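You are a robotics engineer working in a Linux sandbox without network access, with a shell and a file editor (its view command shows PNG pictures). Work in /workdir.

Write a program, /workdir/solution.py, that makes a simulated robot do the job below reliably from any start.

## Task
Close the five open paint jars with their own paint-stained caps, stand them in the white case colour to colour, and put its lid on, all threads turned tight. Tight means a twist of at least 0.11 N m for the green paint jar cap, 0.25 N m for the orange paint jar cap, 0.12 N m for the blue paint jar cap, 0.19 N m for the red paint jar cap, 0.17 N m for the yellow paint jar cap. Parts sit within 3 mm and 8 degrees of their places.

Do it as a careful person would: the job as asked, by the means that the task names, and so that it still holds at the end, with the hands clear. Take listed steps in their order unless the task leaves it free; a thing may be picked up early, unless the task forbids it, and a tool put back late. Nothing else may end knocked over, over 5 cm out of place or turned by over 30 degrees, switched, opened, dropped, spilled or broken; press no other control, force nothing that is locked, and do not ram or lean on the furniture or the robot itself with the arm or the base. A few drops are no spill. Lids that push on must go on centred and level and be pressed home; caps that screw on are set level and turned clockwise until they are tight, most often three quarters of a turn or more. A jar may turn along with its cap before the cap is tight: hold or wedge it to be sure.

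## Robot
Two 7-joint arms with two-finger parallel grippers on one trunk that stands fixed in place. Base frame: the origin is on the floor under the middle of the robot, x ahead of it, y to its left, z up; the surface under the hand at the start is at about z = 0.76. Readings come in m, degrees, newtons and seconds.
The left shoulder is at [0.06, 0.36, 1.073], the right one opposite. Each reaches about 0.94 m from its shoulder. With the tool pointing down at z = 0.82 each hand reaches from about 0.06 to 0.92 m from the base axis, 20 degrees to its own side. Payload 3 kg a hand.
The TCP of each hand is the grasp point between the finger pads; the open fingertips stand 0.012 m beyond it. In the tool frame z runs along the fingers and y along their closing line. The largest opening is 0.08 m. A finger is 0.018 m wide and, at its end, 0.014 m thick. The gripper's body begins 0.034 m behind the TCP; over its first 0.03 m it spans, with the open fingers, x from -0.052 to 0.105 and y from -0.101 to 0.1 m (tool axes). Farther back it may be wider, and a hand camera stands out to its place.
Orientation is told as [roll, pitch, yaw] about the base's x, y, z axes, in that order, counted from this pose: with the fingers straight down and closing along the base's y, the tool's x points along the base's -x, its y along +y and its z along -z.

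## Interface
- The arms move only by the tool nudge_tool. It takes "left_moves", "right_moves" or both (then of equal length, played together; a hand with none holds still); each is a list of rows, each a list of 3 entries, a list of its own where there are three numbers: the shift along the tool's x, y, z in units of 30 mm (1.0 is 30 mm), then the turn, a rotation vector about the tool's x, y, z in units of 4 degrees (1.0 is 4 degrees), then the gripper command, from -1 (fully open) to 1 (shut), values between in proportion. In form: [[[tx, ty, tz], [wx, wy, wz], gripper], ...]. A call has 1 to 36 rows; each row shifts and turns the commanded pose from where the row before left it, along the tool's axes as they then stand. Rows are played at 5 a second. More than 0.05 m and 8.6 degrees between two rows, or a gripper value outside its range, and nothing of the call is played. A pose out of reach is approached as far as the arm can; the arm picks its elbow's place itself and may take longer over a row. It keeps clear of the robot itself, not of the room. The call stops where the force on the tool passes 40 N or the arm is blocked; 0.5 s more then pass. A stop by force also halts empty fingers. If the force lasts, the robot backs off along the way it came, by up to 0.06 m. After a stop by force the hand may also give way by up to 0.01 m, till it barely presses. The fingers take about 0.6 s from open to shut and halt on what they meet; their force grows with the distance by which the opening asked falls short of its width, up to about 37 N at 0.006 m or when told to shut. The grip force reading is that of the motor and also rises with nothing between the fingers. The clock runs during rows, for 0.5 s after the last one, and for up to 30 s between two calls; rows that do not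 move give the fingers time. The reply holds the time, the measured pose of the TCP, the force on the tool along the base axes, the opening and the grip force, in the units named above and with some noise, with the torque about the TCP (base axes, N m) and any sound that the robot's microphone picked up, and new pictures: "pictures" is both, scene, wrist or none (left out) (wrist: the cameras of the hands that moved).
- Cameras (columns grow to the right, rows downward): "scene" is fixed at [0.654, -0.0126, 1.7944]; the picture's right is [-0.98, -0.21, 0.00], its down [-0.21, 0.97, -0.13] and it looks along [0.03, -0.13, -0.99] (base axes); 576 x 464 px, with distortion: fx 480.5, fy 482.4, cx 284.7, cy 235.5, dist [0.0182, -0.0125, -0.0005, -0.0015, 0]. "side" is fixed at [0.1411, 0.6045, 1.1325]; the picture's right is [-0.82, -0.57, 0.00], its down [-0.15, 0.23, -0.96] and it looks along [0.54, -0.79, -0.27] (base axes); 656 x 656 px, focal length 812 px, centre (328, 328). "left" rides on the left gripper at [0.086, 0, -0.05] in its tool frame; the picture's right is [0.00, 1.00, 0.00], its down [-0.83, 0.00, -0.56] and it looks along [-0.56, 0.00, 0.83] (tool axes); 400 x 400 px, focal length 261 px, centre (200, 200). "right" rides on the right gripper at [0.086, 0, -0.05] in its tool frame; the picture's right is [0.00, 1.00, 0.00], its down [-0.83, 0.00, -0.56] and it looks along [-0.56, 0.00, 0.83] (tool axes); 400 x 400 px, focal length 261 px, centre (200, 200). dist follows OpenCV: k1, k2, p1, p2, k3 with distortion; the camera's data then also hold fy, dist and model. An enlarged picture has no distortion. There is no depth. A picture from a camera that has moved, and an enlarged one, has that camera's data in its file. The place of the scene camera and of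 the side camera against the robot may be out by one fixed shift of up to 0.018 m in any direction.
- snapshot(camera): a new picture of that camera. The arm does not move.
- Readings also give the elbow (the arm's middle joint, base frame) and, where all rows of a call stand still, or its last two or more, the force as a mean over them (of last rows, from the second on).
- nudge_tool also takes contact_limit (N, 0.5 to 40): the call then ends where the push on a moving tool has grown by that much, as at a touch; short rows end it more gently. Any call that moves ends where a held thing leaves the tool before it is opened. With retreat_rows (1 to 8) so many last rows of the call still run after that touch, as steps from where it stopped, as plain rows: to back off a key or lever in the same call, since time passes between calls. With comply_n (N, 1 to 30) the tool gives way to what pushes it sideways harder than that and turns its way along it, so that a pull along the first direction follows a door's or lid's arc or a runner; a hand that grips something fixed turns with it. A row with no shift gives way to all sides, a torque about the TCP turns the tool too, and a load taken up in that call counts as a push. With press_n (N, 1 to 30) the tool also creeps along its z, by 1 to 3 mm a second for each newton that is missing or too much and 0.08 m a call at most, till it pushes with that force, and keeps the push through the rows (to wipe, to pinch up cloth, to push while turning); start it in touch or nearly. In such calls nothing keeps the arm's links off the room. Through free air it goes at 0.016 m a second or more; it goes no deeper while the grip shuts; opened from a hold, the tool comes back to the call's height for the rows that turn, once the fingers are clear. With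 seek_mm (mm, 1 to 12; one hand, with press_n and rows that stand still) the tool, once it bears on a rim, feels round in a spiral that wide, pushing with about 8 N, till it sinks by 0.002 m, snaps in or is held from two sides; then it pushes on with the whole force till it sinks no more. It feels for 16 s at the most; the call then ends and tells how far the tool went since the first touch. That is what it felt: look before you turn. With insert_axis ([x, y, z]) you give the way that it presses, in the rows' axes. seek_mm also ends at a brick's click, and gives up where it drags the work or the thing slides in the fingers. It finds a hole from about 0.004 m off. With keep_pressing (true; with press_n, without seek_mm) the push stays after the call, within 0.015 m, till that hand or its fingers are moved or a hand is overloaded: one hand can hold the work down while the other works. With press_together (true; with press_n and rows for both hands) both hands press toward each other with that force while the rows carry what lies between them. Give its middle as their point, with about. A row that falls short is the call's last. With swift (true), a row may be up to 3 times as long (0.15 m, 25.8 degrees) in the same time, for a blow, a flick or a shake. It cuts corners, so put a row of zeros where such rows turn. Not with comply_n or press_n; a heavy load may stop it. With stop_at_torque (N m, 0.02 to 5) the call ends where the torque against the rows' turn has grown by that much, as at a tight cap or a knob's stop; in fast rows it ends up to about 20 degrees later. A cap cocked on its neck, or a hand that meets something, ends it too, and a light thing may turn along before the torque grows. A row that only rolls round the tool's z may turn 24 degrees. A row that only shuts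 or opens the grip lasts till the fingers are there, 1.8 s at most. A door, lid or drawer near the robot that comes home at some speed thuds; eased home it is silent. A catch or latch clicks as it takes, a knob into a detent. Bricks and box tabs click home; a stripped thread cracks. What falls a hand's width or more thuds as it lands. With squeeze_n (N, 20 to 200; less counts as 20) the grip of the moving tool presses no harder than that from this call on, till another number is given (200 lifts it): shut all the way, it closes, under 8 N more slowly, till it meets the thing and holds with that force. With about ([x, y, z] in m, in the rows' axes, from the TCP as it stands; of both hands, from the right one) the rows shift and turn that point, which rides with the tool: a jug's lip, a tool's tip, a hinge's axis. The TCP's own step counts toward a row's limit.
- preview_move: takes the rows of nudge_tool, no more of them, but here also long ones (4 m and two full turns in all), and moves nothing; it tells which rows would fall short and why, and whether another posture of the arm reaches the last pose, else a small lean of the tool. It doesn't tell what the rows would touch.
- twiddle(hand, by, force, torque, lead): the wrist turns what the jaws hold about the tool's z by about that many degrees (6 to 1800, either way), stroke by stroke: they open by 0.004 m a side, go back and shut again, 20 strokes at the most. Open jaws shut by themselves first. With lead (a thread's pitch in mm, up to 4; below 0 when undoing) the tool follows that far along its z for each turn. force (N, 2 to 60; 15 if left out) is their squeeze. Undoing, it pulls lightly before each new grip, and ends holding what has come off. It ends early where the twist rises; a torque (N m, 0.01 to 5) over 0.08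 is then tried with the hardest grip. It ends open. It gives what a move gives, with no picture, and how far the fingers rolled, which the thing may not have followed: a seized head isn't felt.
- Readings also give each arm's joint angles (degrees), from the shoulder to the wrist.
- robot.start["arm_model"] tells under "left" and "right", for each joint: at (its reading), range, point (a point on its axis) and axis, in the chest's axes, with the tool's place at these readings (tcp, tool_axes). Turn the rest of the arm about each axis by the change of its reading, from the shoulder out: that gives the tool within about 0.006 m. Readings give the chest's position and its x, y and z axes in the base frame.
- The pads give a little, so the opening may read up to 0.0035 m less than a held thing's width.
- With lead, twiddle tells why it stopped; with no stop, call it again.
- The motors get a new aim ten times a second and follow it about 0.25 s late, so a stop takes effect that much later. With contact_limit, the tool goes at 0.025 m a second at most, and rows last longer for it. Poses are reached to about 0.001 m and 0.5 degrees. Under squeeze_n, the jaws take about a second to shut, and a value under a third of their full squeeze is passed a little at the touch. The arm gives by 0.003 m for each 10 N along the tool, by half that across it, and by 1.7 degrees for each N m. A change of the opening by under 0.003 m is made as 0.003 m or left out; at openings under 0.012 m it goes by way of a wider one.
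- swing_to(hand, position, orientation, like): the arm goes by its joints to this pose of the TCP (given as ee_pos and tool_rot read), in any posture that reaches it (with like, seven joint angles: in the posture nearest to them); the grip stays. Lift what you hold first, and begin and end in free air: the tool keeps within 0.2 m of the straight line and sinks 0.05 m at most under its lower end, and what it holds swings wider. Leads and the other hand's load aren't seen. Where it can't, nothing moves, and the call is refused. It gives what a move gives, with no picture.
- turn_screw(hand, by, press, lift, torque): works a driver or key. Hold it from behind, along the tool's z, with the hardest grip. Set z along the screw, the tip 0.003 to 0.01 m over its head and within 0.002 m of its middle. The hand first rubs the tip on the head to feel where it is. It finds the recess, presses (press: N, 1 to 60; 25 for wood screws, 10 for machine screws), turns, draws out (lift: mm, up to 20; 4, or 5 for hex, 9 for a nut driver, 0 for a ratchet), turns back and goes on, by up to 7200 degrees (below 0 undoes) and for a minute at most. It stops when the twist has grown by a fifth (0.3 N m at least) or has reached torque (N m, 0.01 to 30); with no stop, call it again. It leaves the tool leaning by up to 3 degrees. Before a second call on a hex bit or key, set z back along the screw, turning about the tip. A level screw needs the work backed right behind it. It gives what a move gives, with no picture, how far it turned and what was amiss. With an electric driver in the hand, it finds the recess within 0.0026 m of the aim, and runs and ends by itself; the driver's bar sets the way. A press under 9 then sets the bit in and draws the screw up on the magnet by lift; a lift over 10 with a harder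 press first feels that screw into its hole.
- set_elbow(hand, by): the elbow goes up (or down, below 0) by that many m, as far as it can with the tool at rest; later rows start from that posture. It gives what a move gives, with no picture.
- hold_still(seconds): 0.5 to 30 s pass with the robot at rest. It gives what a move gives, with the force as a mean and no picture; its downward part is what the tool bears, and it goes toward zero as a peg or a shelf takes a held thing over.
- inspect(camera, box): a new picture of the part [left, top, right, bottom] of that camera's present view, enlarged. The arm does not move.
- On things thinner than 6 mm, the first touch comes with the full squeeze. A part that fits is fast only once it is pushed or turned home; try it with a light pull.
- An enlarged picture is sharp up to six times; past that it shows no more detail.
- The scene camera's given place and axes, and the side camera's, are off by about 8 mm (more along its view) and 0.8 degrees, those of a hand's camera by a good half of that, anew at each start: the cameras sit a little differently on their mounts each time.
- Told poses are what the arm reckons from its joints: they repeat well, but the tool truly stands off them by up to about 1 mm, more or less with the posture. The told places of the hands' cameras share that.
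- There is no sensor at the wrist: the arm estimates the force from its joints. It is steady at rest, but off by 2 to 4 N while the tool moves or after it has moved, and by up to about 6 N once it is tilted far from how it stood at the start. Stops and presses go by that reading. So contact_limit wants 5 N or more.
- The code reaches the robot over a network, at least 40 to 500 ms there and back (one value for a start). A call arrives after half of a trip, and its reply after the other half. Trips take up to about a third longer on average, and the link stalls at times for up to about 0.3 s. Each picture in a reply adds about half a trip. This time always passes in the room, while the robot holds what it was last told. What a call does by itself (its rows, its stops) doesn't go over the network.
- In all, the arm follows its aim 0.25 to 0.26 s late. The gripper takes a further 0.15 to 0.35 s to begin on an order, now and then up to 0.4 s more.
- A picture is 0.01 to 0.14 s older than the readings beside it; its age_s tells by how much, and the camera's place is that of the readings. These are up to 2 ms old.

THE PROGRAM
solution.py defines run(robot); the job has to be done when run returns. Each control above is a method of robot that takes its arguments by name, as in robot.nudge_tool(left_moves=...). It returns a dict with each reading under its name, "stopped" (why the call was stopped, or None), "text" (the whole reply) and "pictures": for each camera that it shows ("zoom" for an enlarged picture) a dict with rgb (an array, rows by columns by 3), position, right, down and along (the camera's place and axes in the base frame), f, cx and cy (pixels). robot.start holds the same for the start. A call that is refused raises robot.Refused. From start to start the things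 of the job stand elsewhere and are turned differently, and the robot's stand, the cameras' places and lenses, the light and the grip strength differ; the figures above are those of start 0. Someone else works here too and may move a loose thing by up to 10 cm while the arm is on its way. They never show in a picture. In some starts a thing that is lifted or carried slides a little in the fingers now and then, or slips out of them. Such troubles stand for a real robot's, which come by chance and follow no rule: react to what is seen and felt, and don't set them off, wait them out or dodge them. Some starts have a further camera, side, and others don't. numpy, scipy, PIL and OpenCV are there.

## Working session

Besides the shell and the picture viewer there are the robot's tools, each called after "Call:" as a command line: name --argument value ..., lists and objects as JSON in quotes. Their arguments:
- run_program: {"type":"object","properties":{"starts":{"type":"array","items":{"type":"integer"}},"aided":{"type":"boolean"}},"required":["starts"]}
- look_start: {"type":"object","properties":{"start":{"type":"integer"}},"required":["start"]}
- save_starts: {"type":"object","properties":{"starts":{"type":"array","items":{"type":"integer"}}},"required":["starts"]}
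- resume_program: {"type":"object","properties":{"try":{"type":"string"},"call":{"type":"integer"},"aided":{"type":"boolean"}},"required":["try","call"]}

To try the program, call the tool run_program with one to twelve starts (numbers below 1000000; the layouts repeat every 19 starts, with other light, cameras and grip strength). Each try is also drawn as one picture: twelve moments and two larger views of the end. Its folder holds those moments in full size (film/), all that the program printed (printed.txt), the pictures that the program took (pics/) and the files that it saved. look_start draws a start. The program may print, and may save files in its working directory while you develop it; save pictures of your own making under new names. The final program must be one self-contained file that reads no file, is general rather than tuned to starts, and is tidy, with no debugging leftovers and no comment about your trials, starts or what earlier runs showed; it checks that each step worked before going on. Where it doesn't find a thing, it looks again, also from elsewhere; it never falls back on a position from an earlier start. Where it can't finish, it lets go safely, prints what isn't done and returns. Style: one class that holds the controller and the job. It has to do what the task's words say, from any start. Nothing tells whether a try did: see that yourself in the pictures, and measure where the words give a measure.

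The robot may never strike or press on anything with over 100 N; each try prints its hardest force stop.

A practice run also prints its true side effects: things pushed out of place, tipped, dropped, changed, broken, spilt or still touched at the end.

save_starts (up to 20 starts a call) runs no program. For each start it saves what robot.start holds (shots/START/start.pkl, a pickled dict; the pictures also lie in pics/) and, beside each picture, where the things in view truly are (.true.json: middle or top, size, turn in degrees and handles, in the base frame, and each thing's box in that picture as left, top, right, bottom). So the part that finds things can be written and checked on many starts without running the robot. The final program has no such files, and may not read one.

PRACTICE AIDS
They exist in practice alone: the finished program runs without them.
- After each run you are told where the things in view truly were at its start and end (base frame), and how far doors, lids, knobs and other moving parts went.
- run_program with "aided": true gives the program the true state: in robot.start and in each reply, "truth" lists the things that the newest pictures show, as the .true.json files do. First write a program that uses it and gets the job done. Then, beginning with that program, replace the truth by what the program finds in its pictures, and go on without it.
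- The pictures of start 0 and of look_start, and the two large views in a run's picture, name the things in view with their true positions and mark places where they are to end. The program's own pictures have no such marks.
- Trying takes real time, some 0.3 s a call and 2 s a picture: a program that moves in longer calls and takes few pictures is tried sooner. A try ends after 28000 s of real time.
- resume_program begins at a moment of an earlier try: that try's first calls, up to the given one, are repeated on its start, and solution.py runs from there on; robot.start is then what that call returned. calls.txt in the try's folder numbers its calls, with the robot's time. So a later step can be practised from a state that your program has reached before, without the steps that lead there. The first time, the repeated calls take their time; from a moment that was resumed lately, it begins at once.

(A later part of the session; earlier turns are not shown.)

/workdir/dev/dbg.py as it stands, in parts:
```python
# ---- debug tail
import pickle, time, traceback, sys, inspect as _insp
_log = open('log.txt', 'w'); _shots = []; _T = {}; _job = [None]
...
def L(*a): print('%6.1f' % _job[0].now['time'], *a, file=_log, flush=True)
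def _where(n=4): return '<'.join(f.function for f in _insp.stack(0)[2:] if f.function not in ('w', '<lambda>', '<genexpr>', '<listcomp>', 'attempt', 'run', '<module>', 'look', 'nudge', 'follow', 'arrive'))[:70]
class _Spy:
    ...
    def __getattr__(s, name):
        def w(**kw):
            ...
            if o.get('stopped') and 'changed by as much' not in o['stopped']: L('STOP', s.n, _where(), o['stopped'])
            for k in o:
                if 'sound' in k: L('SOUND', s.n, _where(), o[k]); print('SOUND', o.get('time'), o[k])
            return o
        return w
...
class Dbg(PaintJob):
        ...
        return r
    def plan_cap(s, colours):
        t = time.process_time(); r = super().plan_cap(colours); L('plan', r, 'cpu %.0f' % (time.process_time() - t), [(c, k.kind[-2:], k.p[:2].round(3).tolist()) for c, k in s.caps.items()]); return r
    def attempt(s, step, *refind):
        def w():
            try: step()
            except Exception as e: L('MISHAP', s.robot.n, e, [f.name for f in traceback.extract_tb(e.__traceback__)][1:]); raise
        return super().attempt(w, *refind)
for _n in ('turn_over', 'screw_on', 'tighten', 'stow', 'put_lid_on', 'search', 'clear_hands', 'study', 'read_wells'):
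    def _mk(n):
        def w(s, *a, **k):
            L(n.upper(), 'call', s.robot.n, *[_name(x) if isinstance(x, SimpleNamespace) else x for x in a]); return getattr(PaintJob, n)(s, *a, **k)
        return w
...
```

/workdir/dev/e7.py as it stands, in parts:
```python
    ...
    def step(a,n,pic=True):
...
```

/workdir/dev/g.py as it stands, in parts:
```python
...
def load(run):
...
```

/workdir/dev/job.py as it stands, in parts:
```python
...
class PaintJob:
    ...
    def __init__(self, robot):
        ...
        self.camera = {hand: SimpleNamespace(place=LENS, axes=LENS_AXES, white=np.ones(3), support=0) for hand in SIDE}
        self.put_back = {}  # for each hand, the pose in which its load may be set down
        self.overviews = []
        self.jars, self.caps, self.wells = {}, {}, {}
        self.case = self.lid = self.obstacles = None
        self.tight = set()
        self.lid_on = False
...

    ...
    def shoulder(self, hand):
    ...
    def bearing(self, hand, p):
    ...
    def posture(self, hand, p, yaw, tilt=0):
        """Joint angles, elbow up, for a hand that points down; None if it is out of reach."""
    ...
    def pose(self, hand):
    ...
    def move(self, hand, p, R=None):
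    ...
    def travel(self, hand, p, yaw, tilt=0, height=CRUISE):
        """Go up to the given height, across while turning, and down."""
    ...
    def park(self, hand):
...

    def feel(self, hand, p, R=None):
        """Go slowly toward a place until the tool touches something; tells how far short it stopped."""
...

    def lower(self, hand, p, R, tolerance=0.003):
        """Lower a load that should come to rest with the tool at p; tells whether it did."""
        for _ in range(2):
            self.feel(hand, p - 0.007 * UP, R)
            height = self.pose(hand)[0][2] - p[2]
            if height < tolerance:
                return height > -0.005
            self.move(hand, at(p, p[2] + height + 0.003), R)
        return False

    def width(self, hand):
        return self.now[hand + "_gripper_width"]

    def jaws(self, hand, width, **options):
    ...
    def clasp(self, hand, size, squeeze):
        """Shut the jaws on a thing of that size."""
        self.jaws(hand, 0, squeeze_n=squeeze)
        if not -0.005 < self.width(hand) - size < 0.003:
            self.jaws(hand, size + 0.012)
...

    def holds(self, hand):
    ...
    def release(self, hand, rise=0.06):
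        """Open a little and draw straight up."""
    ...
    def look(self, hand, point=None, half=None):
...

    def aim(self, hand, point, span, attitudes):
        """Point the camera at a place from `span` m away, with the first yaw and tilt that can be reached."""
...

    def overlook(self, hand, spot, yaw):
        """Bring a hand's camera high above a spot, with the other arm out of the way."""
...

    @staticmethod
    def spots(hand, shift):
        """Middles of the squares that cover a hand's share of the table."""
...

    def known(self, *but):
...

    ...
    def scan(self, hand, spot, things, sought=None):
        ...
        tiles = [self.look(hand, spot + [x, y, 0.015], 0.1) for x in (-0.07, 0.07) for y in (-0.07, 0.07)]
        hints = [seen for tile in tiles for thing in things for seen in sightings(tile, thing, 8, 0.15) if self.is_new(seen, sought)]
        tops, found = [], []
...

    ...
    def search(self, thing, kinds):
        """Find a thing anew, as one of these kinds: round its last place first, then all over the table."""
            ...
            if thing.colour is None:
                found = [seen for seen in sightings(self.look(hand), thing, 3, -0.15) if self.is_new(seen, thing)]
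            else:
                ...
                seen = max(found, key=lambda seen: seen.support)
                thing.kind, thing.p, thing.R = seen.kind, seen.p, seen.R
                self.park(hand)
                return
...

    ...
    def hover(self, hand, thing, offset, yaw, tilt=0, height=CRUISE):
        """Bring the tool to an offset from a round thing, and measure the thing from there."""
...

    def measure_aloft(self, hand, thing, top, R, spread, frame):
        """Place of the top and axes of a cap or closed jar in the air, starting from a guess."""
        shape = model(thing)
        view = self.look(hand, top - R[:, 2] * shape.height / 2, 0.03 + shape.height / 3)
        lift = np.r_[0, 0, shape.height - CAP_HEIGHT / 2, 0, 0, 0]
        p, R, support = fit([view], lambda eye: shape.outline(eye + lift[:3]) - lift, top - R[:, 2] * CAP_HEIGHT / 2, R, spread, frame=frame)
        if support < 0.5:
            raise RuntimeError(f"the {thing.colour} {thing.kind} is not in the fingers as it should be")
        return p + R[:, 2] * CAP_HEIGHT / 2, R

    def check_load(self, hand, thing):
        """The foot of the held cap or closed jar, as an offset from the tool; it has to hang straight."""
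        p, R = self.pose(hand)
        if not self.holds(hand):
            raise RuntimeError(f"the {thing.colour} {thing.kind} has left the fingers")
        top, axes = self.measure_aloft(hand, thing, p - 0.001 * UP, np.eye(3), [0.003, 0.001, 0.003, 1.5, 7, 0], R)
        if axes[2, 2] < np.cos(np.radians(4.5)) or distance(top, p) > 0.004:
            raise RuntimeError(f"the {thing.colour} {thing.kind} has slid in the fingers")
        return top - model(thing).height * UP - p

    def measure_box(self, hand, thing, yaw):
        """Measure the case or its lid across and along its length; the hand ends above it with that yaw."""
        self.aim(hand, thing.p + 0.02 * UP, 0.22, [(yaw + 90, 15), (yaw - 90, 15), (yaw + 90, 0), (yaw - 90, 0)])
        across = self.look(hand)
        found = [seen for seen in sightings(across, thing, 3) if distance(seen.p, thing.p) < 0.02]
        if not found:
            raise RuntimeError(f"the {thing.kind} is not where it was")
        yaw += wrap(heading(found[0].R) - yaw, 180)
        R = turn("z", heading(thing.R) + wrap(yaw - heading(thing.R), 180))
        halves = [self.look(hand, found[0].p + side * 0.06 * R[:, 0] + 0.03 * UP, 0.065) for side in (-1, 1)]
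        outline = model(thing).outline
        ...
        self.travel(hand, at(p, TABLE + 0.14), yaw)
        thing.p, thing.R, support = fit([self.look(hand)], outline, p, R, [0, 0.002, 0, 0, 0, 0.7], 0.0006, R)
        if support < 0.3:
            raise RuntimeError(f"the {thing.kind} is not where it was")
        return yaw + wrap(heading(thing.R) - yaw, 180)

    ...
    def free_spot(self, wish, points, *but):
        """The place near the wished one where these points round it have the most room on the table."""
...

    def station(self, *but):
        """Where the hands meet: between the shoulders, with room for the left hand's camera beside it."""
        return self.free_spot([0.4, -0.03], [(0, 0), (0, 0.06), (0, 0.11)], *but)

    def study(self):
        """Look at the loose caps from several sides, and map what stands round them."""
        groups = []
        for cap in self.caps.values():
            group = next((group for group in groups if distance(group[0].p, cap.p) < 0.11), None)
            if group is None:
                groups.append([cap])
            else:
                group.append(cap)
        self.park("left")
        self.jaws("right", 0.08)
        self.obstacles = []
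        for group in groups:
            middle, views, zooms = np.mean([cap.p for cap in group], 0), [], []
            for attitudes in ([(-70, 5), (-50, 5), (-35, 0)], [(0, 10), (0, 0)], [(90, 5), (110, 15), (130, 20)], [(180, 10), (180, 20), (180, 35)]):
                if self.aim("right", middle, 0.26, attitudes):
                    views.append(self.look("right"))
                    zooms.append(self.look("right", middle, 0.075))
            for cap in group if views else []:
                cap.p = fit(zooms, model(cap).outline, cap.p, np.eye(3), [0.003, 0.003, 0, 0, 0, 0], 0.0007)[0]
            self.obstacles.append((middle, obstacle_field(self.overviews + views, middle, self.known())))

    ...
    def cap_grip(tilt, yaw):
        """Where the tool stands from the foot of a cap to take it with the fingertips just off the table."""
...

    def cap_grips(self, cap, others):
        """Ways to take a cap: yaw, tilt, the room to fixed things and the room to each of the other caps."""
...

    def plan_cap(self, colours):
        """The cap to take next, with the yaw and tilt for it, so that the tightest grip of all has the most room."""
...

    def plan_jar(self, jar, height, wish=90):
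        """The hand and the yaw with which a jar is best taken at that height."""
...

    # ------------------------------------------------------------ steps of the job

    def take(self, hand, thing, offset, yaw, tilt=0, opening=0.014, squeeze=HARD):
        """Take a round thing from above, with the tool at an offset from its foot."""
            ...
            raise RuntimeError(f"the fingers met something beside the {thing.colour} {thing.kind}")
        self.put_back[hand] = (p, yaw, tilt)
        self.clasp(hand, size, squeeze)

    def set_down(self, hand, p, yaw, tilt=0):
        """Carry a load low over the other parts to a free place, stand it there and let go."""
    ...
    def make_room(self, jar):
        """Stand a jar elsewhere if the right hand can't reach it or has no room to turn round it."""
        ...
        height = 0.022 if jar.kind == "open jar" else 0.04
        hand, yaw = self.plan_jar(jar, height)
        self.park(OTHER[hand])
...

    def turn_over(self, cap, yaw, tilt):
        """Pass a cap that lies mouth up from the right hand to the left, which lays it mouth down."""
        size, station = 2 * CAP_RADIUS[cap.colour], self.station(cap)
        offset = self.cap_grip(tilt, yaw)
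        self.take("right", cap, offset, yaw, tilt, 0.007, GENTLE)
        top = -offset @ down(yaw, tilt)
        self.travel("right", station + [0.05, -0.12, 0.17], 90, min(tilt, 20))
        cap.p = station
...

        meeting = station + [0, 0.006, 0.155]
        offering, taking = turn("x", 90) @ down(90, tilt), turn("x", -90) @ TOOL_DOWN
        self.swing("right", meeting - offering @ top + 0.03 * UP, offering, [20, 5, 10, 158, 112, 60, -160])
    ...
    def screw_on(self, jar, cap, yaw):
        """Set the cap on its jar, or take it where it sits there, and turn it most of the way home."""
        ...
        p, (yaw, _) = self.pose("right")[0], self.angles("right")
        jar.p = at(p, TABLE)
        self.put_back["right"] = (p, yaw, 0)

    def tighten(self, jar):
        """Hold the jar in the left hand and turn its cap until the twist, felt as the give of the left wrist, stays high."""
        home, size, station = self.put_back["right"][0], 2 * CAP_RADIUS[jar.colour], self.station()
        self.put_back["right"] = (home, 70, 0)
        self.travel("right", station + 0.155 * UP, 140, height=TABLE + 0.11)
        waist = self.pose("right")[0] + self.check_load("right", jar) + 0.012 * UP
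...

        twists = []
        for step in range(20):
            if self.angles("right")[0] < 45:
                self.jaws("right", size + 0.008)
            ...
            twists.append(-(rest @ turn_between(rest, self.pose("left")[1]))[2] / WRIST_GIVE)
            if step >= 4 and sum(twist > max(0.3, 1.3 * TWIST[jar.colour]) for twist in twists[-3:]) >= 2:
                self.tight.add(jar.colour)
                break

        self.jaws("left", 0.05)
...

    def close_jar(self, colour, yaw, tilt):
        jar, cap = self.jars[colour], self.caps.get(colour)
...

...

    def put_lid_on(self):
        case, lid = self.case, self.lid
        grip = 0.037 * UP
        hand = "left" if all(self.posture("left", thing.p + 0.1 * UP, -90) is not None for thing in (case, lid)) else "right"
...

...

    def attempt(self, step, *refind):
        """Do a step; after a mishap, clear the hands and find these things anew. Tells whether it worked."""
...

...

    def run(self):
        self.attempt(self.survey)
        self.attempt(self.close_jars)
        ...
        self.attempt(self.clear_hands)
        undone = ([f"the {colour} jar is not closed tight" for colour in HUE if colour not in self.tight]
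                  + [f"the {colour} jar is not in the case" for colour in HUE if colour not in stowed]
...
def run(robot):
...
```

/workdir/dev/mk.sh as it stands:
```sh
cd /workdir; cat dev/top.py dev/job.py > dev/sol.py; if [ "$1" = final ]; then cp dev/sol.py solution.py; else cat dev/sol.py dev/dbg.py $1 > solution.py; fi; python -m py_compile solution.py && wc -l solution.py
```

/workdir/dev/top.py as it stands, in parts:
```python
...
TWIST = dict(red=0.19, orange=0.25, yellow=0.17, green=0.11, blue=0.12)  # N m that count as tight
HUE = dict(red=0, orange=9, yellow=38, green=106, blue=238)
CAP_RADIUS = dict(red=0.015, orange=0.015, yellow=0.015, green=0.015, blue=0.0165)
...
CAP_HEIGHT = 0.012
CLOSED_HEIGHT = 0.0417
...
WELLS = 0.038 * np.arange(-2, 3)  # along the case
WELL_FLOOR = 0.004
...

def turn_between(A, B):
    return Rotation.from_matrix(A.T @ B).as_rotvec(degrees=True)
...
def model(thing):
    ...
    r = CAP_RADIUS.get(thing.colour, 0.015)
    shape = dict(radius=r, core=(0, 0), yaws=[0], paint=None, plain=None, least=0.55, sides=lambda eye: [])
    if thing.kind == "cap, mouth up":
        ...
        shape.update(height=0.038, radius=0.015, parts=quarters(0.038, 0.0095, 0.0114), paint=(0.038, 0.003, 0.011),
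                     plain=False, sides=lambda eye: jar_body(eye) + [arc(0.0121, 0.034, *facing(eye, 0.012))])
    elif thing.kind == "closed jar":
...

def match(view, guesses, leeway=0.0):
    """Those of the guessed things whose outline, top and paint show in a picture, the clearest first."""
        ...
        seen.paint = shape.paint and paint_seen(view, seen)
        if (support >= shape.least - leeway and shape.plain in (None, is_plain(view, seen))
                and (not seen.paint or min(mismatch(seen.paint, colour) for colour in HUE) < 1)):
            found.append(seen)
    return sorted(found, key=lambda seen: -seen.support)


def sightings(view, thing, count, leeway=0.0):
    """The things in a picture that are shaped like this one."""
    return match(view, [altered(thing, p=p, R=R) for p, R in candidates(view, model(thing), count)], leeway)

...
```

```bash
cd /workdir; grep -h "clasp" runs/020_start*/log.txt | awk '{k=$3" "$4; d=($5-$4)*1000; if(!(k in lo)||d<lo[k])lo[k]=d; if(!(k in hi)||d>hi[k])hi[k]=d} END{for(k in lo)print k,lo[k],hi[k]}'; sed -n '/PUT_LID_ON/,$p' runs/020_start39/log.txt runs/020_start50/log.txt | grep -A12 PUT_LID | cut -c1-130; grep -h -A14 "TIGHTEN" runs/020_start{39,50,47,42,41}/log.txt | awk '/TIGHTEN/{printf "\n%s:",$5} /twist/{printf " %s/%s",$4,$6}'; echo; grep -h "fit stow\|lower<stow" runs/020_start{39,50}/log.txt | cut -c1-110
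```

```text
left 0.054 -0.8 -0.8
left 0.03 -1.8 -0.6
right 0.033 -2.1 2.4
left 0.033 -1.8 -1
right 0.03 -1.9 -0.6
 979.1 PUT_LID_ON call 522
 988.9   fit measure_box moved [ 0.8 -0.   0. ] turn [ 0.   0.  -0.2] sup 0.46
 995.4   fit measure_box moved [-0.  0.  0.] turn [0.  0.  0.8] sup 0.43
 999.8   fit measure_box moved [-0.2  0.8  0. ] turn [0.  0.  0.3] sup 0.41
1006.2   fit measure_box moved [0.  0.9 0. ] turn [ 0.   0.  -0.1] sup 0.51
1010.8   feel put_lid_on<_run_code<_ left short 1.2 [0.4687 0.1713 0.7965] False
1013.2   clasp left 0.054 0.0532 18.8
1020.2   feel lower<put_lid_on<_run_ left short 6.6 [ 0.4553 -0.0665  0.8024] True
1033.1   fit check_lid moved [-0.8 -1.8 -1.7] turn [ 0.   0.8 -0.3] sup 0.60
1033.1 CLEAR_HANDS call 550
   9.0   fit calibrate moved [-0.2  0.  -0.7] turn [ 0.   0.  -0.2] sup 0.92
  29.7   fit calibrate moved [-0.3  0.3  0.1] turn [-0.  -0.   0.2] sup 0.89
  38.1   scan right [ 0.52 -0.06] zooms 4 [('open jar', [0.564, -0.036], 0.61, 1), ('open jar', [0.564, 0.032], 0.63, 41), ('open 
--
1223.1 PUT_LID_ON call 683
1233.3   fit measure_box moved [ 0.1 -0.2  0. ] turn [0.  0.  0.1] sup 0.53
1239.9   fit measure_box moved [ 0. -1.  0.] turn [ 0.   0.  -0.3] sup 0.25
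1239.9 MISHAP 692 the case is not where it was ['w', 'put_lid_on', 'measure_box']
1239.9 CLEAR_HANDS call 692
1245.6 CLEAR_HANDS call 694
1245.6 SEARCH call 694  case [ 0.451  -0.0939] ['case']
1257.0 SEARCH call 700  lid [0.4479 0.1398] ['lid']
1263.8 PUT_LID_ON call 704
1269.9   fit measure_box moved [ 0.1 -0.1  0. ] turn [0.  0.  0.2] sup 0.54
1276.9   fit measure_box moved [ 0.  -1.1  0. ] turn [ 0.   0.  -0.2] sup 0.31
1282.1   fit measure_box moved [-0.1 -1.1  0. ] turn [ 0.   0.  -0.2] sup 0.47
1288.5   fit measure_box moved [ 0.  -1.2  0. ] turn [ 0.   0.  -0.2] sup 0.48
1292.9   feel put_lid_on<_run_code<_ left short 0.7 [0.4503 0.1378 0.7974] False
1295.1   clasp left 0.054 0.0532 18.8
1302.2   feel lower<put_lid_on<_run_ left short 6.5 [ 0.4509 -0.0944  0.8025] True
1315.0   fit check_lid moved [ 0.8  0.1 -2. ] turn [ 0.  -0.4  0.1] sup 0.62
1315.0 CLEAR_HANDS call 731

yellow: 115/-0.20 90/-0.30 66/-0.50 41/-1.40 140/-0.10 116/-1.20
red: 115/-0.10 90/-0.10 66/-0.30 41/-1.30 140/-0.00 116/-1.30
green: 115/0.20 90/0.20 65/-0.10 41/-0.60 141/0.20 116/-0.40
blue: 115/-0.30 90/-0.30 65/-0.50 41/-1.30 141/-0.20 116/-1.40
orange: 115/-0.00 90/0.10 66/-0.40 40/-0.30 140/0.10 117/-1.50 91/-1.10
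yellow: 116/-0.10 90/-0.20 66/-0.40 41/-0.50 141/0.10 116/-0.80 91/-0.30 66/-1.20
red: 115/-0.20 90/-0.20 65/-0.60 41/-1.10 140/0.00 116/-1.00
green: 115/0.30 90/0.20 65/0.20 40/-0.10 140/0.40 115/-0.20 91/-0.70 66/-0.60
blue: 116/0.30 90/0.20 66/0.10 41/-0.50 141/0.30 116/-0.70
orange: 115/-0.00 90/-0.00 66/-0.50 41/-0.70 140/0.20 116/-0.90
yellow: 116/-0.10 90/-0.10 65/-0.40 41/-0.90 141/-0.10 116/-1.10
blue: 115/-0.10 90/-0.10 65/-0.40 41/-1.20 140/0.10 116/-0.40 91/-0.80
yellow: 115/-0.50 90/-0.50 66/-0.90 41/-1.60 140/-0.40 116/-1.40
orange: 115/-0.10 90/-0.20 66/-0.70 42/-1.70 141/0.00 116/-0.40
blue: 115/-0.00 90/0.10 65/-0.20 42/-1.80 141/-0.00 116/-1.00
green: 115/0.30 90/0.20 65/0.00 41/-1.40 141/0.30 116/-0.60
green: 115/0.20 90/0.10 65/-0.20 41/-0.90 140/0.20 115/-0.40 90/-0.40 66/-0.70 40/-0.50
blue: 116/0.00 90/0.00 66/-0.10 40/-0.50 141/0.10 116/-0.60 91/-0.80
 893.0   feel lower<stow<stow_jars<_ right short 6.9 [0.456  0.0099 0.8036] True
 895.7   fit stow moved [-0.4 -1.1  0. ] turn [0. 0. 0.] sup 0.62
 914.5   feel lower<stow<stow_jars<_ right short 6.9 [ 0.4556 -0.0284  0.8032] True
 917.2   fit stow moved [-0.2 -0.2  0. ] turn [0. 0. 0.] sup 0.60
 934.6   feel lower<stow<stow_jars<_ right short 6.4 [ 0.4557 -0.0668  0.8029] True
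 937.3   fit stow moved [-0.6 -1.2  0. ] turn [0. 0. 0.] sup 0.60
 955.9   feel lower<stow<stow_jars<_ right short 6.9 [ 0.4557 -0.1055  0.8043] True
 958.4   fit stow moved [-0.2 -0.1  0. ] turn [0. 0. 0.] sup 0.62
 976.4   feel lower<stow<stow_jars<_ right short 6.3 [ 0.4543 -0.144   0.8041] True
 979.1   fit stow moved [-1.3 -0.9  0. ] turn [0. 0. 0.] sup 0.53
1128.7   feel lower<stow<stow_jars<_ right short 6.5 [ 0.4754 -0.021   0.8032] True
1131.5   fit stow moved [0.8 0.6 0. ] turn [0. 0. 0.] sup 0.58
1150.0   feel lower<stow<stow_jars<_ right short 6.9 [ 0.4642 -0.0579  0.8036] True
1152.7   fit stow moved [-0.5 -0.1  0. ] turn [0. 0. 0.] sup 0.59
1173.2   feel lower<stow<stow_jars<_ right short 6.5 [ 0.452  -0.095   0.8037] True
1175.9   fit stow moved [-1.3 -0.3  0. ] turn [0. 0. 0.] sup 0.59
1196.4   feel lower<stow<stow_jars<_ right short 6.2 [ 0.4417 -0.1314  0.8045] True
1199.1   fit stow moved [ 0.2 -1.   0. ] turn [0. 0. 0.] sup 0.59
1220.5   feel lower<stow<stow_jars<_ right short 6.6 [ 0.4307 -0.1685  0.8039] True
1223.1   fit stow moved [0.6 0.1 0. ] turn [0. 0. 0.] sup 0.52
```

```bash
cd /workdir; cat > dev/ed.py <<'E'
class Ed:
    def __init__(s,f): s.f='/workdir/dev/'+f; s.s=open(s.f).read()
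    def rep(s,a,b,n=1):
        assert s.s.count(a)==n or (n==0 and a in s.s),(s.s.count(a),a)
        s.s=s.s.replace(a,b)
    def cut(s,a,b,new):
        i=s.s.index(a); j=s.s.index(b,i); s.s=s.s[:i]+new+s.s[j:]
    def save(s): open(s.f,'w').write(s.s)
E
cd dev; python - <<'E'
from ed import Ed
t=Ed('top.py')
t.rep('''def match(view, guesses, leeway=0.0):''','''def match(view, guesses, least=None):''')
t.rep('support >= shape.least - leeway and','support >= (least or shape.least) and')
t.rep('''    return sorted(found, key=lambda seen: -seen.support)


def sightings(view, thing, count, leeway=0.0):''','''    return sorted(found, key=lambda seen: model(seen).least - seen.support)


def sightings(view, thing, count, least=None):''')
t.rep('model(thing), count)], leeway)','model(thing), count)], least)')
t.rep('plain=None, least=0.55,','plain=None, least=0.53,')
t.rep('''                     plain=False, sides=lambda eye: jar_body''','''                     plain=False, least=0.42, sides=lambda eye: jar_body''')
t.save()

j=Ed('job.py')
j.rep('''        self.case = self.lid = self.obstacles = None
''','''        self.case = self.lid = None
        self.handled = []  # the things that a mishap in the present step may have shifted
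        self.grips_tried = []
''')
j.rep('''        self.put_back = {}  # for each hand, the pose in which its load may be set down
''','''        self.put_back = {}  # for each hand, the pose in which its load may be set down
        self.hang = 0.0  # how far the foot of the last load is below the tool
''')
j.cut('    def lower(self','    def width(self','''    def lower(self, hand, p, R, tolerance=0.003):
        """Lower a load that should come to rest with the tool at p, feeling round if it bears on a rim; tells whether it did."""
        for aside in ((0, 0), (1, 0), (-1, 0), (0, 1), (0, -1)):
            place = p + 0.0013 * R[:, :2] @ aside
            if any(aside):
                self.move(hand, at(place, self.pose(hand)[0][2] + 0.004), R)
            self.feel(hand, place - 0.007 * UP, R)
            height = self.pose(hand)[0][2] - p[2]
            if height < tolerance:
                return height > -0.005
        return False

''')
j.rep('if not -0.005 < self.width(hand) - size < 0.003:','if not -0.005 < self.width(hand) - size < 0.001:')
j.cut('    def aim(self','    def overlook(self','''    def aim(self, hand, point, span, attitudes, slack=0.0):
        """Point the camera at a place from `span` m away, with the first yaw and tilt that can be reached.

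        To reach it, the hand may stay up to `slack` m nearer to its shoulder."""
        inward = -turn("z", self.bearing(hand, point))[:, 0]
        for (yaw, tilt), short in itertools.product(attitudes, np.arange(0, slack + 0.01, 0.02)):
            p = point + short * inward - down(yaw, tilt) @ (span * LENS_AXES[:, 2] + LENS)
            if self.posture(hand, p, yaw, tilt) is not None:
                self.travel(hand, p, yaw, tilt, CRUISE + 0.02)
                return True
        return False

''')
j.rep('sightings(tile, thing, 8, 0.15)','sightings(tile, thing, 8, 0.4)')
j.rep('sightings(self.look(hand), thing, 3, -0.15)','sightings(self.look(hand), thing, 3, 0.45)')
j.cut('    def measure_aloft(self','    def measure_box(self','''    def measure_aloft(self, hand, thing, top, R, spread, frame):
        """Place of the top and axes of a cap or closed jar in the air, starting from a guess."""
        shape = model(thing)
        view = self.look(hand, top - R[:, 2] * shape.height / 2, 0.03 + shape.height / 3)
        lift = np.r_[0, 0, shape.height - CAP_HEIGHT / 2, 0, 0, 0]
        p, R, support = fit([view], lambda eye: shape.outline(eye + lift[:3]) - lift,
                            top - R[:, 2] * CAP_HEIGHT / 2, R, spread, frame=frame)
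        if support < 0.5:
            raise RuntimeError(f"the {thing.colour} {thing.kind} is not in the fingers as it should be")
        return p + R[:, 2] * CAP_HEIGHT / 2, R

    def check_load(self, hand, thing):
        """The foot of the held cap or closed jar, as an offset from the tool; it has to hang straight."""
        p, R = self.pose(hand)
        if not self.holds(hand):
            raise RuntimeError(f"the {thing.colour} {thing.kind} has left the fingers")
        height = model(thing).height
        expected = p + (height - self.hang) * UP
        top, axes = self.measure_aloft(hand, thing, expected, np.eye(3), [0.003, 0.001, 0.003, 1.5, 7, 0], R)
        if axes[2, 2] < np.cos(np.radians(4.5)) or np.linalg.norm(top - expected) > 0.005:
            raise RuntimeError(f"the {thing.colour} {thing.kind} has slid in the fingers")
        if abs(top[2] - expected[2]) < 0.002:  # the height of the grip is known better than the distance is seen
            top = in_line(p + R @ self.camera[hand].place, top, (top[2] + 2 * expected[2]) / 3 - TABLE)
        return top - height * UP - p

''')
j.rep('''        thing.p, thing.R, support = fit([self.look(hand)], outline, p, R, [0, 0.002, 0, 0, 0, 0.7], 0.0006, R)
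        if support < 0.3:
            raise RuntimeError(f"the {thing.kind} is not where it was")
''','''        seen, thing.R, support = fit([self.look(hand)], outline, p, R, [0.002, 0.002, 0, 0, 0, 0.7], 0.0007, R)
        if support < 0.3:
            raise RuntimeError(f"the {thing.kind} is not where it was")
        thing.p = p + R[:, 1] * (R[:, 1] @ (seen - p))
''')
j.cut('    def station(self','    @staticmethod\n    def cap_grip','''    def station(self, *but):
        """A free place on the table between the shoulders, and the place near it where the hands meet."""
        spot = self.free_spot([0.4, -0.03], [(0, 0), (0, 0.06), (0, 0.11)], *but)
        return spot, np.array([max(spot[0], 0.39), spot[1], TABLE + 0.155])

    def study(self, caps):
        """Measure some caps that lie together from several sides; returns a field of what stands round them."""
        middle, views, zooms = np.mean([cap.p for cap in caps], 0), [], []
        self.park("left")
        self.jaws("right", 0.08)
        for attitudes in ([(-60, 5), (-35, 0)], [(10, 10), (0, 0)], [(90, 0), (110, 15), (130, 20)], [(170, 10), (170, 30)]):
            if self.aim("right", middle, 0.26, attitudes, 0.08):
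                views.append(self.look("right"))
                zooms.append(self.look("right", middle, 0.075))
        if not views:
            raise RuntimeError("the caps that are left are out of reach")
        for cap in caps:
            p, _, support = fit(zooms, model(cap).outline, cap.p, np.eye(3), [0.003, 0.003, 0, 0, 0, 0], 0.0007)
            if support < 0.4:
                self.handled = [cap]
                raise RuntimeError(f"the {cap.colour} cap is not where it was")
            cap.p = p
        return obstacle_field(self.overviews + views, middle, self.known())

''')
j.cut('    def cap_grips(self','    # ------------------------------------------------------------ steps','''    def cap_grips(self, cap, field):
        """Ways to take a cap: yaw, tilt, the room to fixed things and the room to each of the other caps."""
        hand_points = np.vstack([finger_points(2 * CAP_RADIUS[cap.colour] + 0.006), body_points()])
        body = hand_points[:, 2] < -0.033
        grips = []
        for yaw, tilt in itertools.product(range(-90, 221, 10), range(0, 41 if cap.kind == "cap, mouth up" else 1, 5)):
            p = cap.p + self.cap_grip(tilt, yaw)
            if self.posture("right", p, yaw, tilt) is not None:
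                points = p + hand_points @ down(yaw, tilt).T
                tried = sum(colour == cap.colour and abs(yaw - a) < 15 and abs(tilt - b) < 8 for colour, a, b in self.grips_tried)
                room = min(field(points).min(), points[body, 2].min() - TABLE - 0.008,
                           0.012 - 2e-5 * abs(tilt - 15) - 2e-6 * abs(yaw - 90),
                           *[2 * gap(points, thing).min() for thing in self.known(*self.caps.values())])
                rooms = {other.colour: 2 * gap(points, other).min() for other in self.caps.values() if other is not cap}
                grips.append((yaw, tilt, 0.003 * tried, room, rooms))
        return grips

    def plan_cap(self, colours):
        """The cap to take next, with the yaw and tilt for it, so that the tightest grip of all has the most room."""
        caps = [cap for cap in self.caps.values() if distance(cap.p, self.caps[colours[0]].p) < 0.12]
        field = self.study(caps)
        grips = {cap.colour: self.cap_grips(cap, field) for cap in caps if cap.colour in colours}
        plans = []
        for order in itertools.permutations(colour for colour in grips if grips[colour]):
            best = [max((min([room] + [rooms[other] for other in rooms if other not in order[:i]]) - doubt, yaw, tilt)
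                        for yaw, tilt, doubt, room, rooms in grips[colour]) for i, colour in enumerate(order)]
            if best:
                plans.append((sorted(room for room, _, _ in best), order[0], *best[0][1:]))
        if not plans:
            raise RuntimeError("the caps that are left are out of reach")
        self.grips_tried.append(max(plans)[1:])
        return self.grips_tried[-1]

    def plan_grip(self, thing, height, wish=90):
        """The hand and the yaw with which an upright round thing is best taken at that height."""
        fingers, p = finger_points(0.046), thing.p + height * UP
        for hand in ("right", "left"):
            options = [(min(0.012, *[gap(p + fingers @ down(yaw).T, other).min() for other in self.known(thing)])
                        - 1e-5 * abs(yaw + SIDE[hand] * wish), yaw)
                       for yaw in range(-180, 181, 10) if self.posture(hand, p, yaw) is not None]
            if options:
                return hand, max(options)[1]
        raise RuntimeError(f"the {thing.colour} {thing.kind} is out of reach")

''')
j.rep('self.plan_jar(','self.plan_grip(',0)
j.rep('''        self.put_back[hand] = (p, yaw, tilt)
        self.clasp(hand, size, squeeze)
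''','''        self.put_back[hand] = (p, yaw, tilt)
        self.clasp(hand, size, squeeze)
        self.hang = self.pose(hand)[0][2] - TABLE
''')
j.rep('''        size, station = 2 * CAP_RADIUS[cap.colour], self.station(cap)
''','''        size, (station, meeting) = 2 * CAP_RADIUS[cap.colour], self.station(cap)
''')
j.rep('''self.travel("right", station + [0.05, -0.12, 0.17], 90''','''self.travel("right", meeting + [0.05, -0.12, 0.015], 90''')
j.rep('''        meeting = station + [0, 0.006, 0.155]
''','')
j.rep('''        jar.p = at(p, TABLE)
''','''        jar.p, self.hang = at(p, TABLE), p[2] - TABLE
''')
j.rep('''        home, size, station = self.put_back["right"][0], 2 * CAP_RADIUS[jar.colour], self.station()
''','''        home, size = self.put_back["right"][0], 2 * CAP_RADIUS[jar.colour]
''')
j.rep('self.travel("right", station + 0.155 * UP, 140,','self.travel("right", self.station()[1], 140,')
j.rep('''        for step in range(20):
''','''        while len(twists) < 20 and jar.colour not in self.tight:
''')
j.rep('''            if step >= 4 and sum(twist > max(0.3, 1.3 * TWIST[jar.colour]) for twist in twists[-3:]) >= 2:
                self.tight.add(jar.colour)
                break
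''','''            wanted = max(0.3, 1.3 * TWIST[jar.colour]) if len(twists) < 14 else TWIST[jar.colour]
            if len(twists) > 4 and sum(twist > wanted for twist in twists[-3:]) >= 2:
                self.tight.add(jar.colour)
''')
j.cut('    def close_jar(self','    def put_lid_on(self','''    def close_jar(self, colours):
        """Close the jar of one of these colours: one that has its cap on already, or the one whose cap lies best."""
        started = [colour for colour in colours if colour not in self.caps]
        colour, yaw, tilt = (started[0], 0, 0) if started else self.plan_cap(colours)
        jar, cap = self.jars[colour], self.caps.get(colour)
        self.handled = [jar]
        self.make_room(jar)
        if cap is not None and cap.kind == "cap, mouth up":
            self.handled = [cap]
            self.turn_over(cap, yaw, tilt)
            yaw = self.plan_grip(cap, CAP_HEIGHT, 150)[1]
        self.handled = [jar] if cap is None else [jar, cap]
        self.screw_on(jar, cap, yaw)
        self.tighten(jar)

    def read_case(self):
        """Measure the case; see by the rings which colour goes into which well, and which jars stand in theirs."""
        case = self.case
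        self.park("left")
        self.jaws("right", 0.08)
        yaw = heading(case.R) % 180
        self.aim("right", case.p + 0.018 * UP, 0.22, [(yaw - 90, 20), (yaw + 90, 20), (yaw, 20)], 0.06)
        view = self.look("right", case.p + 0.018 * UP, 0.12)
        found = [seen for seen in sightings(view, case, 2, 0.45) if distance(seen.p, case.p) < 0.015]
        if not found:
            raise RuntimeError("the case is not where it was")
        case.p, case.R = found[0].p, same_way(found[0].R, case.R)
        if not self.wells:
            wells = [make_thing("well", p=case.p + x * case.R[:, 0], x=x, support=1) for x in WELLS]
            wells = sort_by_colour([altered(well, paint=paint_seen(view, well)) for well in wells])
            if len(wells) < len(WELLS):
                raise RuntimeError("the colours of the wells are not clear")
            self.wells = {colour: well.x for colour, well in wells.items()}
        for colour in self.tight & set(self.jars):
            cap = case.p + self.wells[colour] * case.R[:, 0] + (WELL_FLOOR + CLOSED_HEIGHT - CAP_HEIGHT) * UP
            if any(distance(seen.p, cap) < 0.003 for seen in match(view, [make_thing("cap", colour, cap)], 0.4)):
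                case.filled[self.wells[colour]] = colour
                del self.jars[colour]

    def stow(self, jar):
        """Stand a closed jar in the well of its colour."""
        case = self.case
        self.handled = [jar]
        if self.plan_grip(jar, 0.04)[0] != "right":
            self.make_room(jar)
        self.take("right", jar, 0.04 * UP, self.plan_grip(jar, 0.04)[1])
        self.handled = [case, jar]
        well, yaw = make_thing("well", jar.colour, case.p + self.wells[jar.colour] * case.R[:, 0]), heading(case.R) % 180
        self.hover("right", well, 0.105 * UP, yaw, height=TABLE + 0.105)
        p = well.p + WELL_FLOOR * UP - self.check_load("right", jar)
        self.move("right", p + 0.03 * UP, down(yaw))
        if not self.lower("right", p, down(yaw), 0.004):
            raise RuntimeError(f"the {jar.colour} jar did not go into its well")
        self.release("right", 0.05)
        jar.p = well.p
        self.read_case()
        if jar.colour in self.jars:
            raise RuntimeError(f"the {jar.colour} jar does not stand in its well")

''')
j.rep('''        case, lid = self.case, self.lid
        grip''','''        case, lid = self.handled = self.case, self.lid
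        grip''')
j.rep('''        R = turn("z", heading(thing.R) + wrap(yaw - heading(thing.R), 180))
''','''        R = same_way(found[0].R, thing.R)
''')
j.cut('    def attempt(self','    def run(self','''    def try_step(self, step, *args):
        """Do a step, and tell whether it worked."""
        try:
            step(*args)
            return True
        except (RuntimeError, self.robot.Refused) as mishap:
            print(f"{self.now['time']:.0f} s: {mishap}")
            return False

    def attempt(self, step, *args):
        """Do a step; after a mishap, clear the hands and find the things that it handled anew."""
        if self.try_step(step, *args):
            return True
        any(self.try_step(self.clear_hands) for _ in range(3))
        for thing in self.handled:
            self.try_step(self.refind, thing)
        return False

    def refind(self, thing):
        colour = thing.colour
        if thing is self.caps.get(colour):
            self.search(thing, ["cap, mouth up", "cap"])
        elif thing is self.jars.get(colour):
            self.search(thing, ["closed jar"] if colour in self.tight else ["open jar", "closed jar"])
            if thing.kind == "closed jar":
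                self.caps.pop(colour, None)
            elif colour not in self.caps:
                self.caps[colour] = make_thing("cap", colour, thing.p)
                self.refind(self.caps[colour])
        elif thing is self.case:
            self.search(thing, ["case"])
            if self.jars:
                self.read_case()
        elif thing is self.lid:
            self.search(thing, ["lid"])

    def close_jars(self):
        tries = {colour: 5 for colour in self.jars if colour in self.caps}
        while colours := [colour for colour in tries if tries[colour] and colour not in self.tight]:
            self.handled = []
            if not self.attempt(self.close_jar, colours):
                tries[next((thing.colour for thing in self.handled if thing.colour in colours), colours[0])] -= 1

    def stow_jars(self):
        """Fill the case from one end, so that no jar hides the next well from the hand's camera."""
        self.handled = [self.case]
        if any(self.attempt(self.read_case) for _ in range(3)):
            toward_camera = np.sign(down(heading(self.case.R) % 180)[:, 0] @ self.case.R[:, 0])
            for colour in sorted(self.tight, key=lambda colour: toward_camera * self.wells[colour]):
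                for _ in range(4):
                    if colour in self.jars:
                        self.attempt(self.stow, self.jars[colour])

''')
j.cut('        self.attempt(self.survey)','        undone = ','''        any(self.attempt(self.survey) for _ in range(2))
        self.close_jars()
        if self.case is not None:
            self.stow_jars()
        stowed = list(self.case.filled.values()) if self.case else []
        if len(stowed) == len(HUE) and self.lid is not None:
            any(self.attempt(self.put_lid_on) for _ in range(4))
        any(self.try_step(self.clear_hands) for _ in range(3))
''')
j.rep('''                thing.kind, thing.p, thing.R = seen.kind, seen.p, seen.R
''','''                thing.kind, thing.p, thing.R = seen.kind, seen.p, same_way(seen.R, thing.R)
''')
j.save()
t=Ed('top.py')
t.rep('''def turn_between(''','''def same_way(R, like):
    """The axes of a box, or these turned by half a turn, whichever are nearer to the given ones."""
    return R if R[:, 0] @ like[:, 0] > 0 else R @ turn("z", 180)


def turn_between(''')
t.save()
d=Ed('dbg.py')
d.cut('    def cap_grips(','    def feel(','''    def cap_grips(s, cap, field):
        r = super().cap_grips(cap, field); s.dbg_grips = {**getattr(s, 'dbg_grips', {}), cap.colour: r}; return r
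''')
d.cut('    def plan_cap(','for _n in','''    def plan_cap(s, colours):
        r = super().plan_cap(colours); g = [g for g in s.dbg_grips[r[0]] if g[:2] == r[1:]][0]
        L('plan', r, 'fixed %.1f caps %.1f' % (g[3] * 1000, 1000 * min([0.02, *g[4].values()])), [(c, k.kind[-2:], k.p[:2].round(3).tolist()) for c, k in s.caps.items()]); return r
    def check_load(s, hand, thing):
        r = super().check_load(hand, thing); L('  load', ((r + s.hang * UP) @ s.pose(hand)[1] * 1000).round(1)); return r
    def try_step(s, step, *args):
        def w():
            try: step(*args)
            except Exception as e: L('MISHAP', s.robot.n, e, [f.name for f in traceback.extract_tb(e.__traceback__) if f.name != 'w']); raise
        return super().try_step(w)
''')
d.rep("'clear_hands', 'study', 'read_wells')","'make_room', 'read_case')")
d.cut("            for k in o:","            return o","""            m = re.search(r'[^\\n]*(crack|thud|click|sound|heard|clatter)[^\\n]*', o.get('text', ''), re.I)
            if m: L('SOUND', s.n, _where(), m.group(0)); print('SOUND', o.get('time'), m.group(0)[:80])
""")
d.rep("import pickle,","import re, pickle,")
d.rep("'attempt', 'run',","'attempt', 'try_step', '_run_code', '_run_module_as_main', 'run',")
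d.save()
E
cd ..; sh dev/mk.sh; cd dev; python - <<'E'
from g import *
D=load('020_start50')
for d in D:
    if d['tag'].startswith('measure_box') and d['cam']['f']<300 and d['t']<1280:
        v=d['view'](); T=d['T']['paint case']; R=turn('z',T['yaw']); cols={}
        for c in HUE: x=(np.array(d['T'][c+' paint jar']['centre'])-T['centre'])@R[:,0]; cols[WELLS[np.abs(WELLS-x).argmin()]]=c
        case=make_thing('case',p=at(T['centre'],TABLE),R=R,filled=cols); p,_,s=fit([v],model(case).outline,case.p,R,[.002,.002,0,0,0,.7],0.0007,R); print(d['t'],(p-case.p)@R*1000,s)
        print([(round(x.support,2),(x.p-case.p)[:2]*1000) for x in sightings(v,altered(case,filled={}),2,0.1)],[[round(m.support,2) for m in match(v,[make_thing('cap',c,case.p+x*R[:,0]+0.0337*UP)],0.1)] for x,c in cols.items()])
E
```

```text
1337 solution.py
1233.3 [ 0.4  -3.07  0.  ] 0.5764604631071251
[(0.54, array([-2.4 ,  0.29])), (0.43, array([ 8.94, 36.4 ]))] [[0.71], [0.74], [0.81], [0.81], []]
1239.9 [-1.03 -1.38  0.  ] 0.44987587984333444
[(0.44, array([-0.7 ,  1.95]))] [[0.79], [0.72], [0.7], [0.67], [0.49]]
1269.9 [ 0.49 -3.25  0.  ] 0.5624670059989467
[(0.54, array([-2.54,  0.22])), (0.44, array([ 8.99, 36.42]))] [[0.69], [0.76], [0.81], [0.81], [0.69]]
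1276.9 [-1.13 -1.    0.  ] 0.46508395304126443
[(0.53, array([10.58, 37.26])), (0.46, array([-1.02,  1.15]))] [[0.77], [0.73], [0.72], [0.67], [0.46]]
```

```bash
cd /workdir && cat dev/mk.sh && wc -l dev/top.py dev/job.py dev/dbg.py solution.py && ls
```

```text
cd /workdir; cat dev/top.py dev/job.py > dev/sol.py; if [ "$1" = final ]; then cp dev/sol.py solution.py; else cat dev/sol.py dev/dbg.py $1 > solution.py; fi; python -m py_compile solution.py && wc -l solution.py
   481 dev/top.py
   784 dev/job.py
    72 dev/dbg.py
  1337 solution.py
  2674 total
__pycache__
dev
pics
runs
shots
solution.py
start0
```

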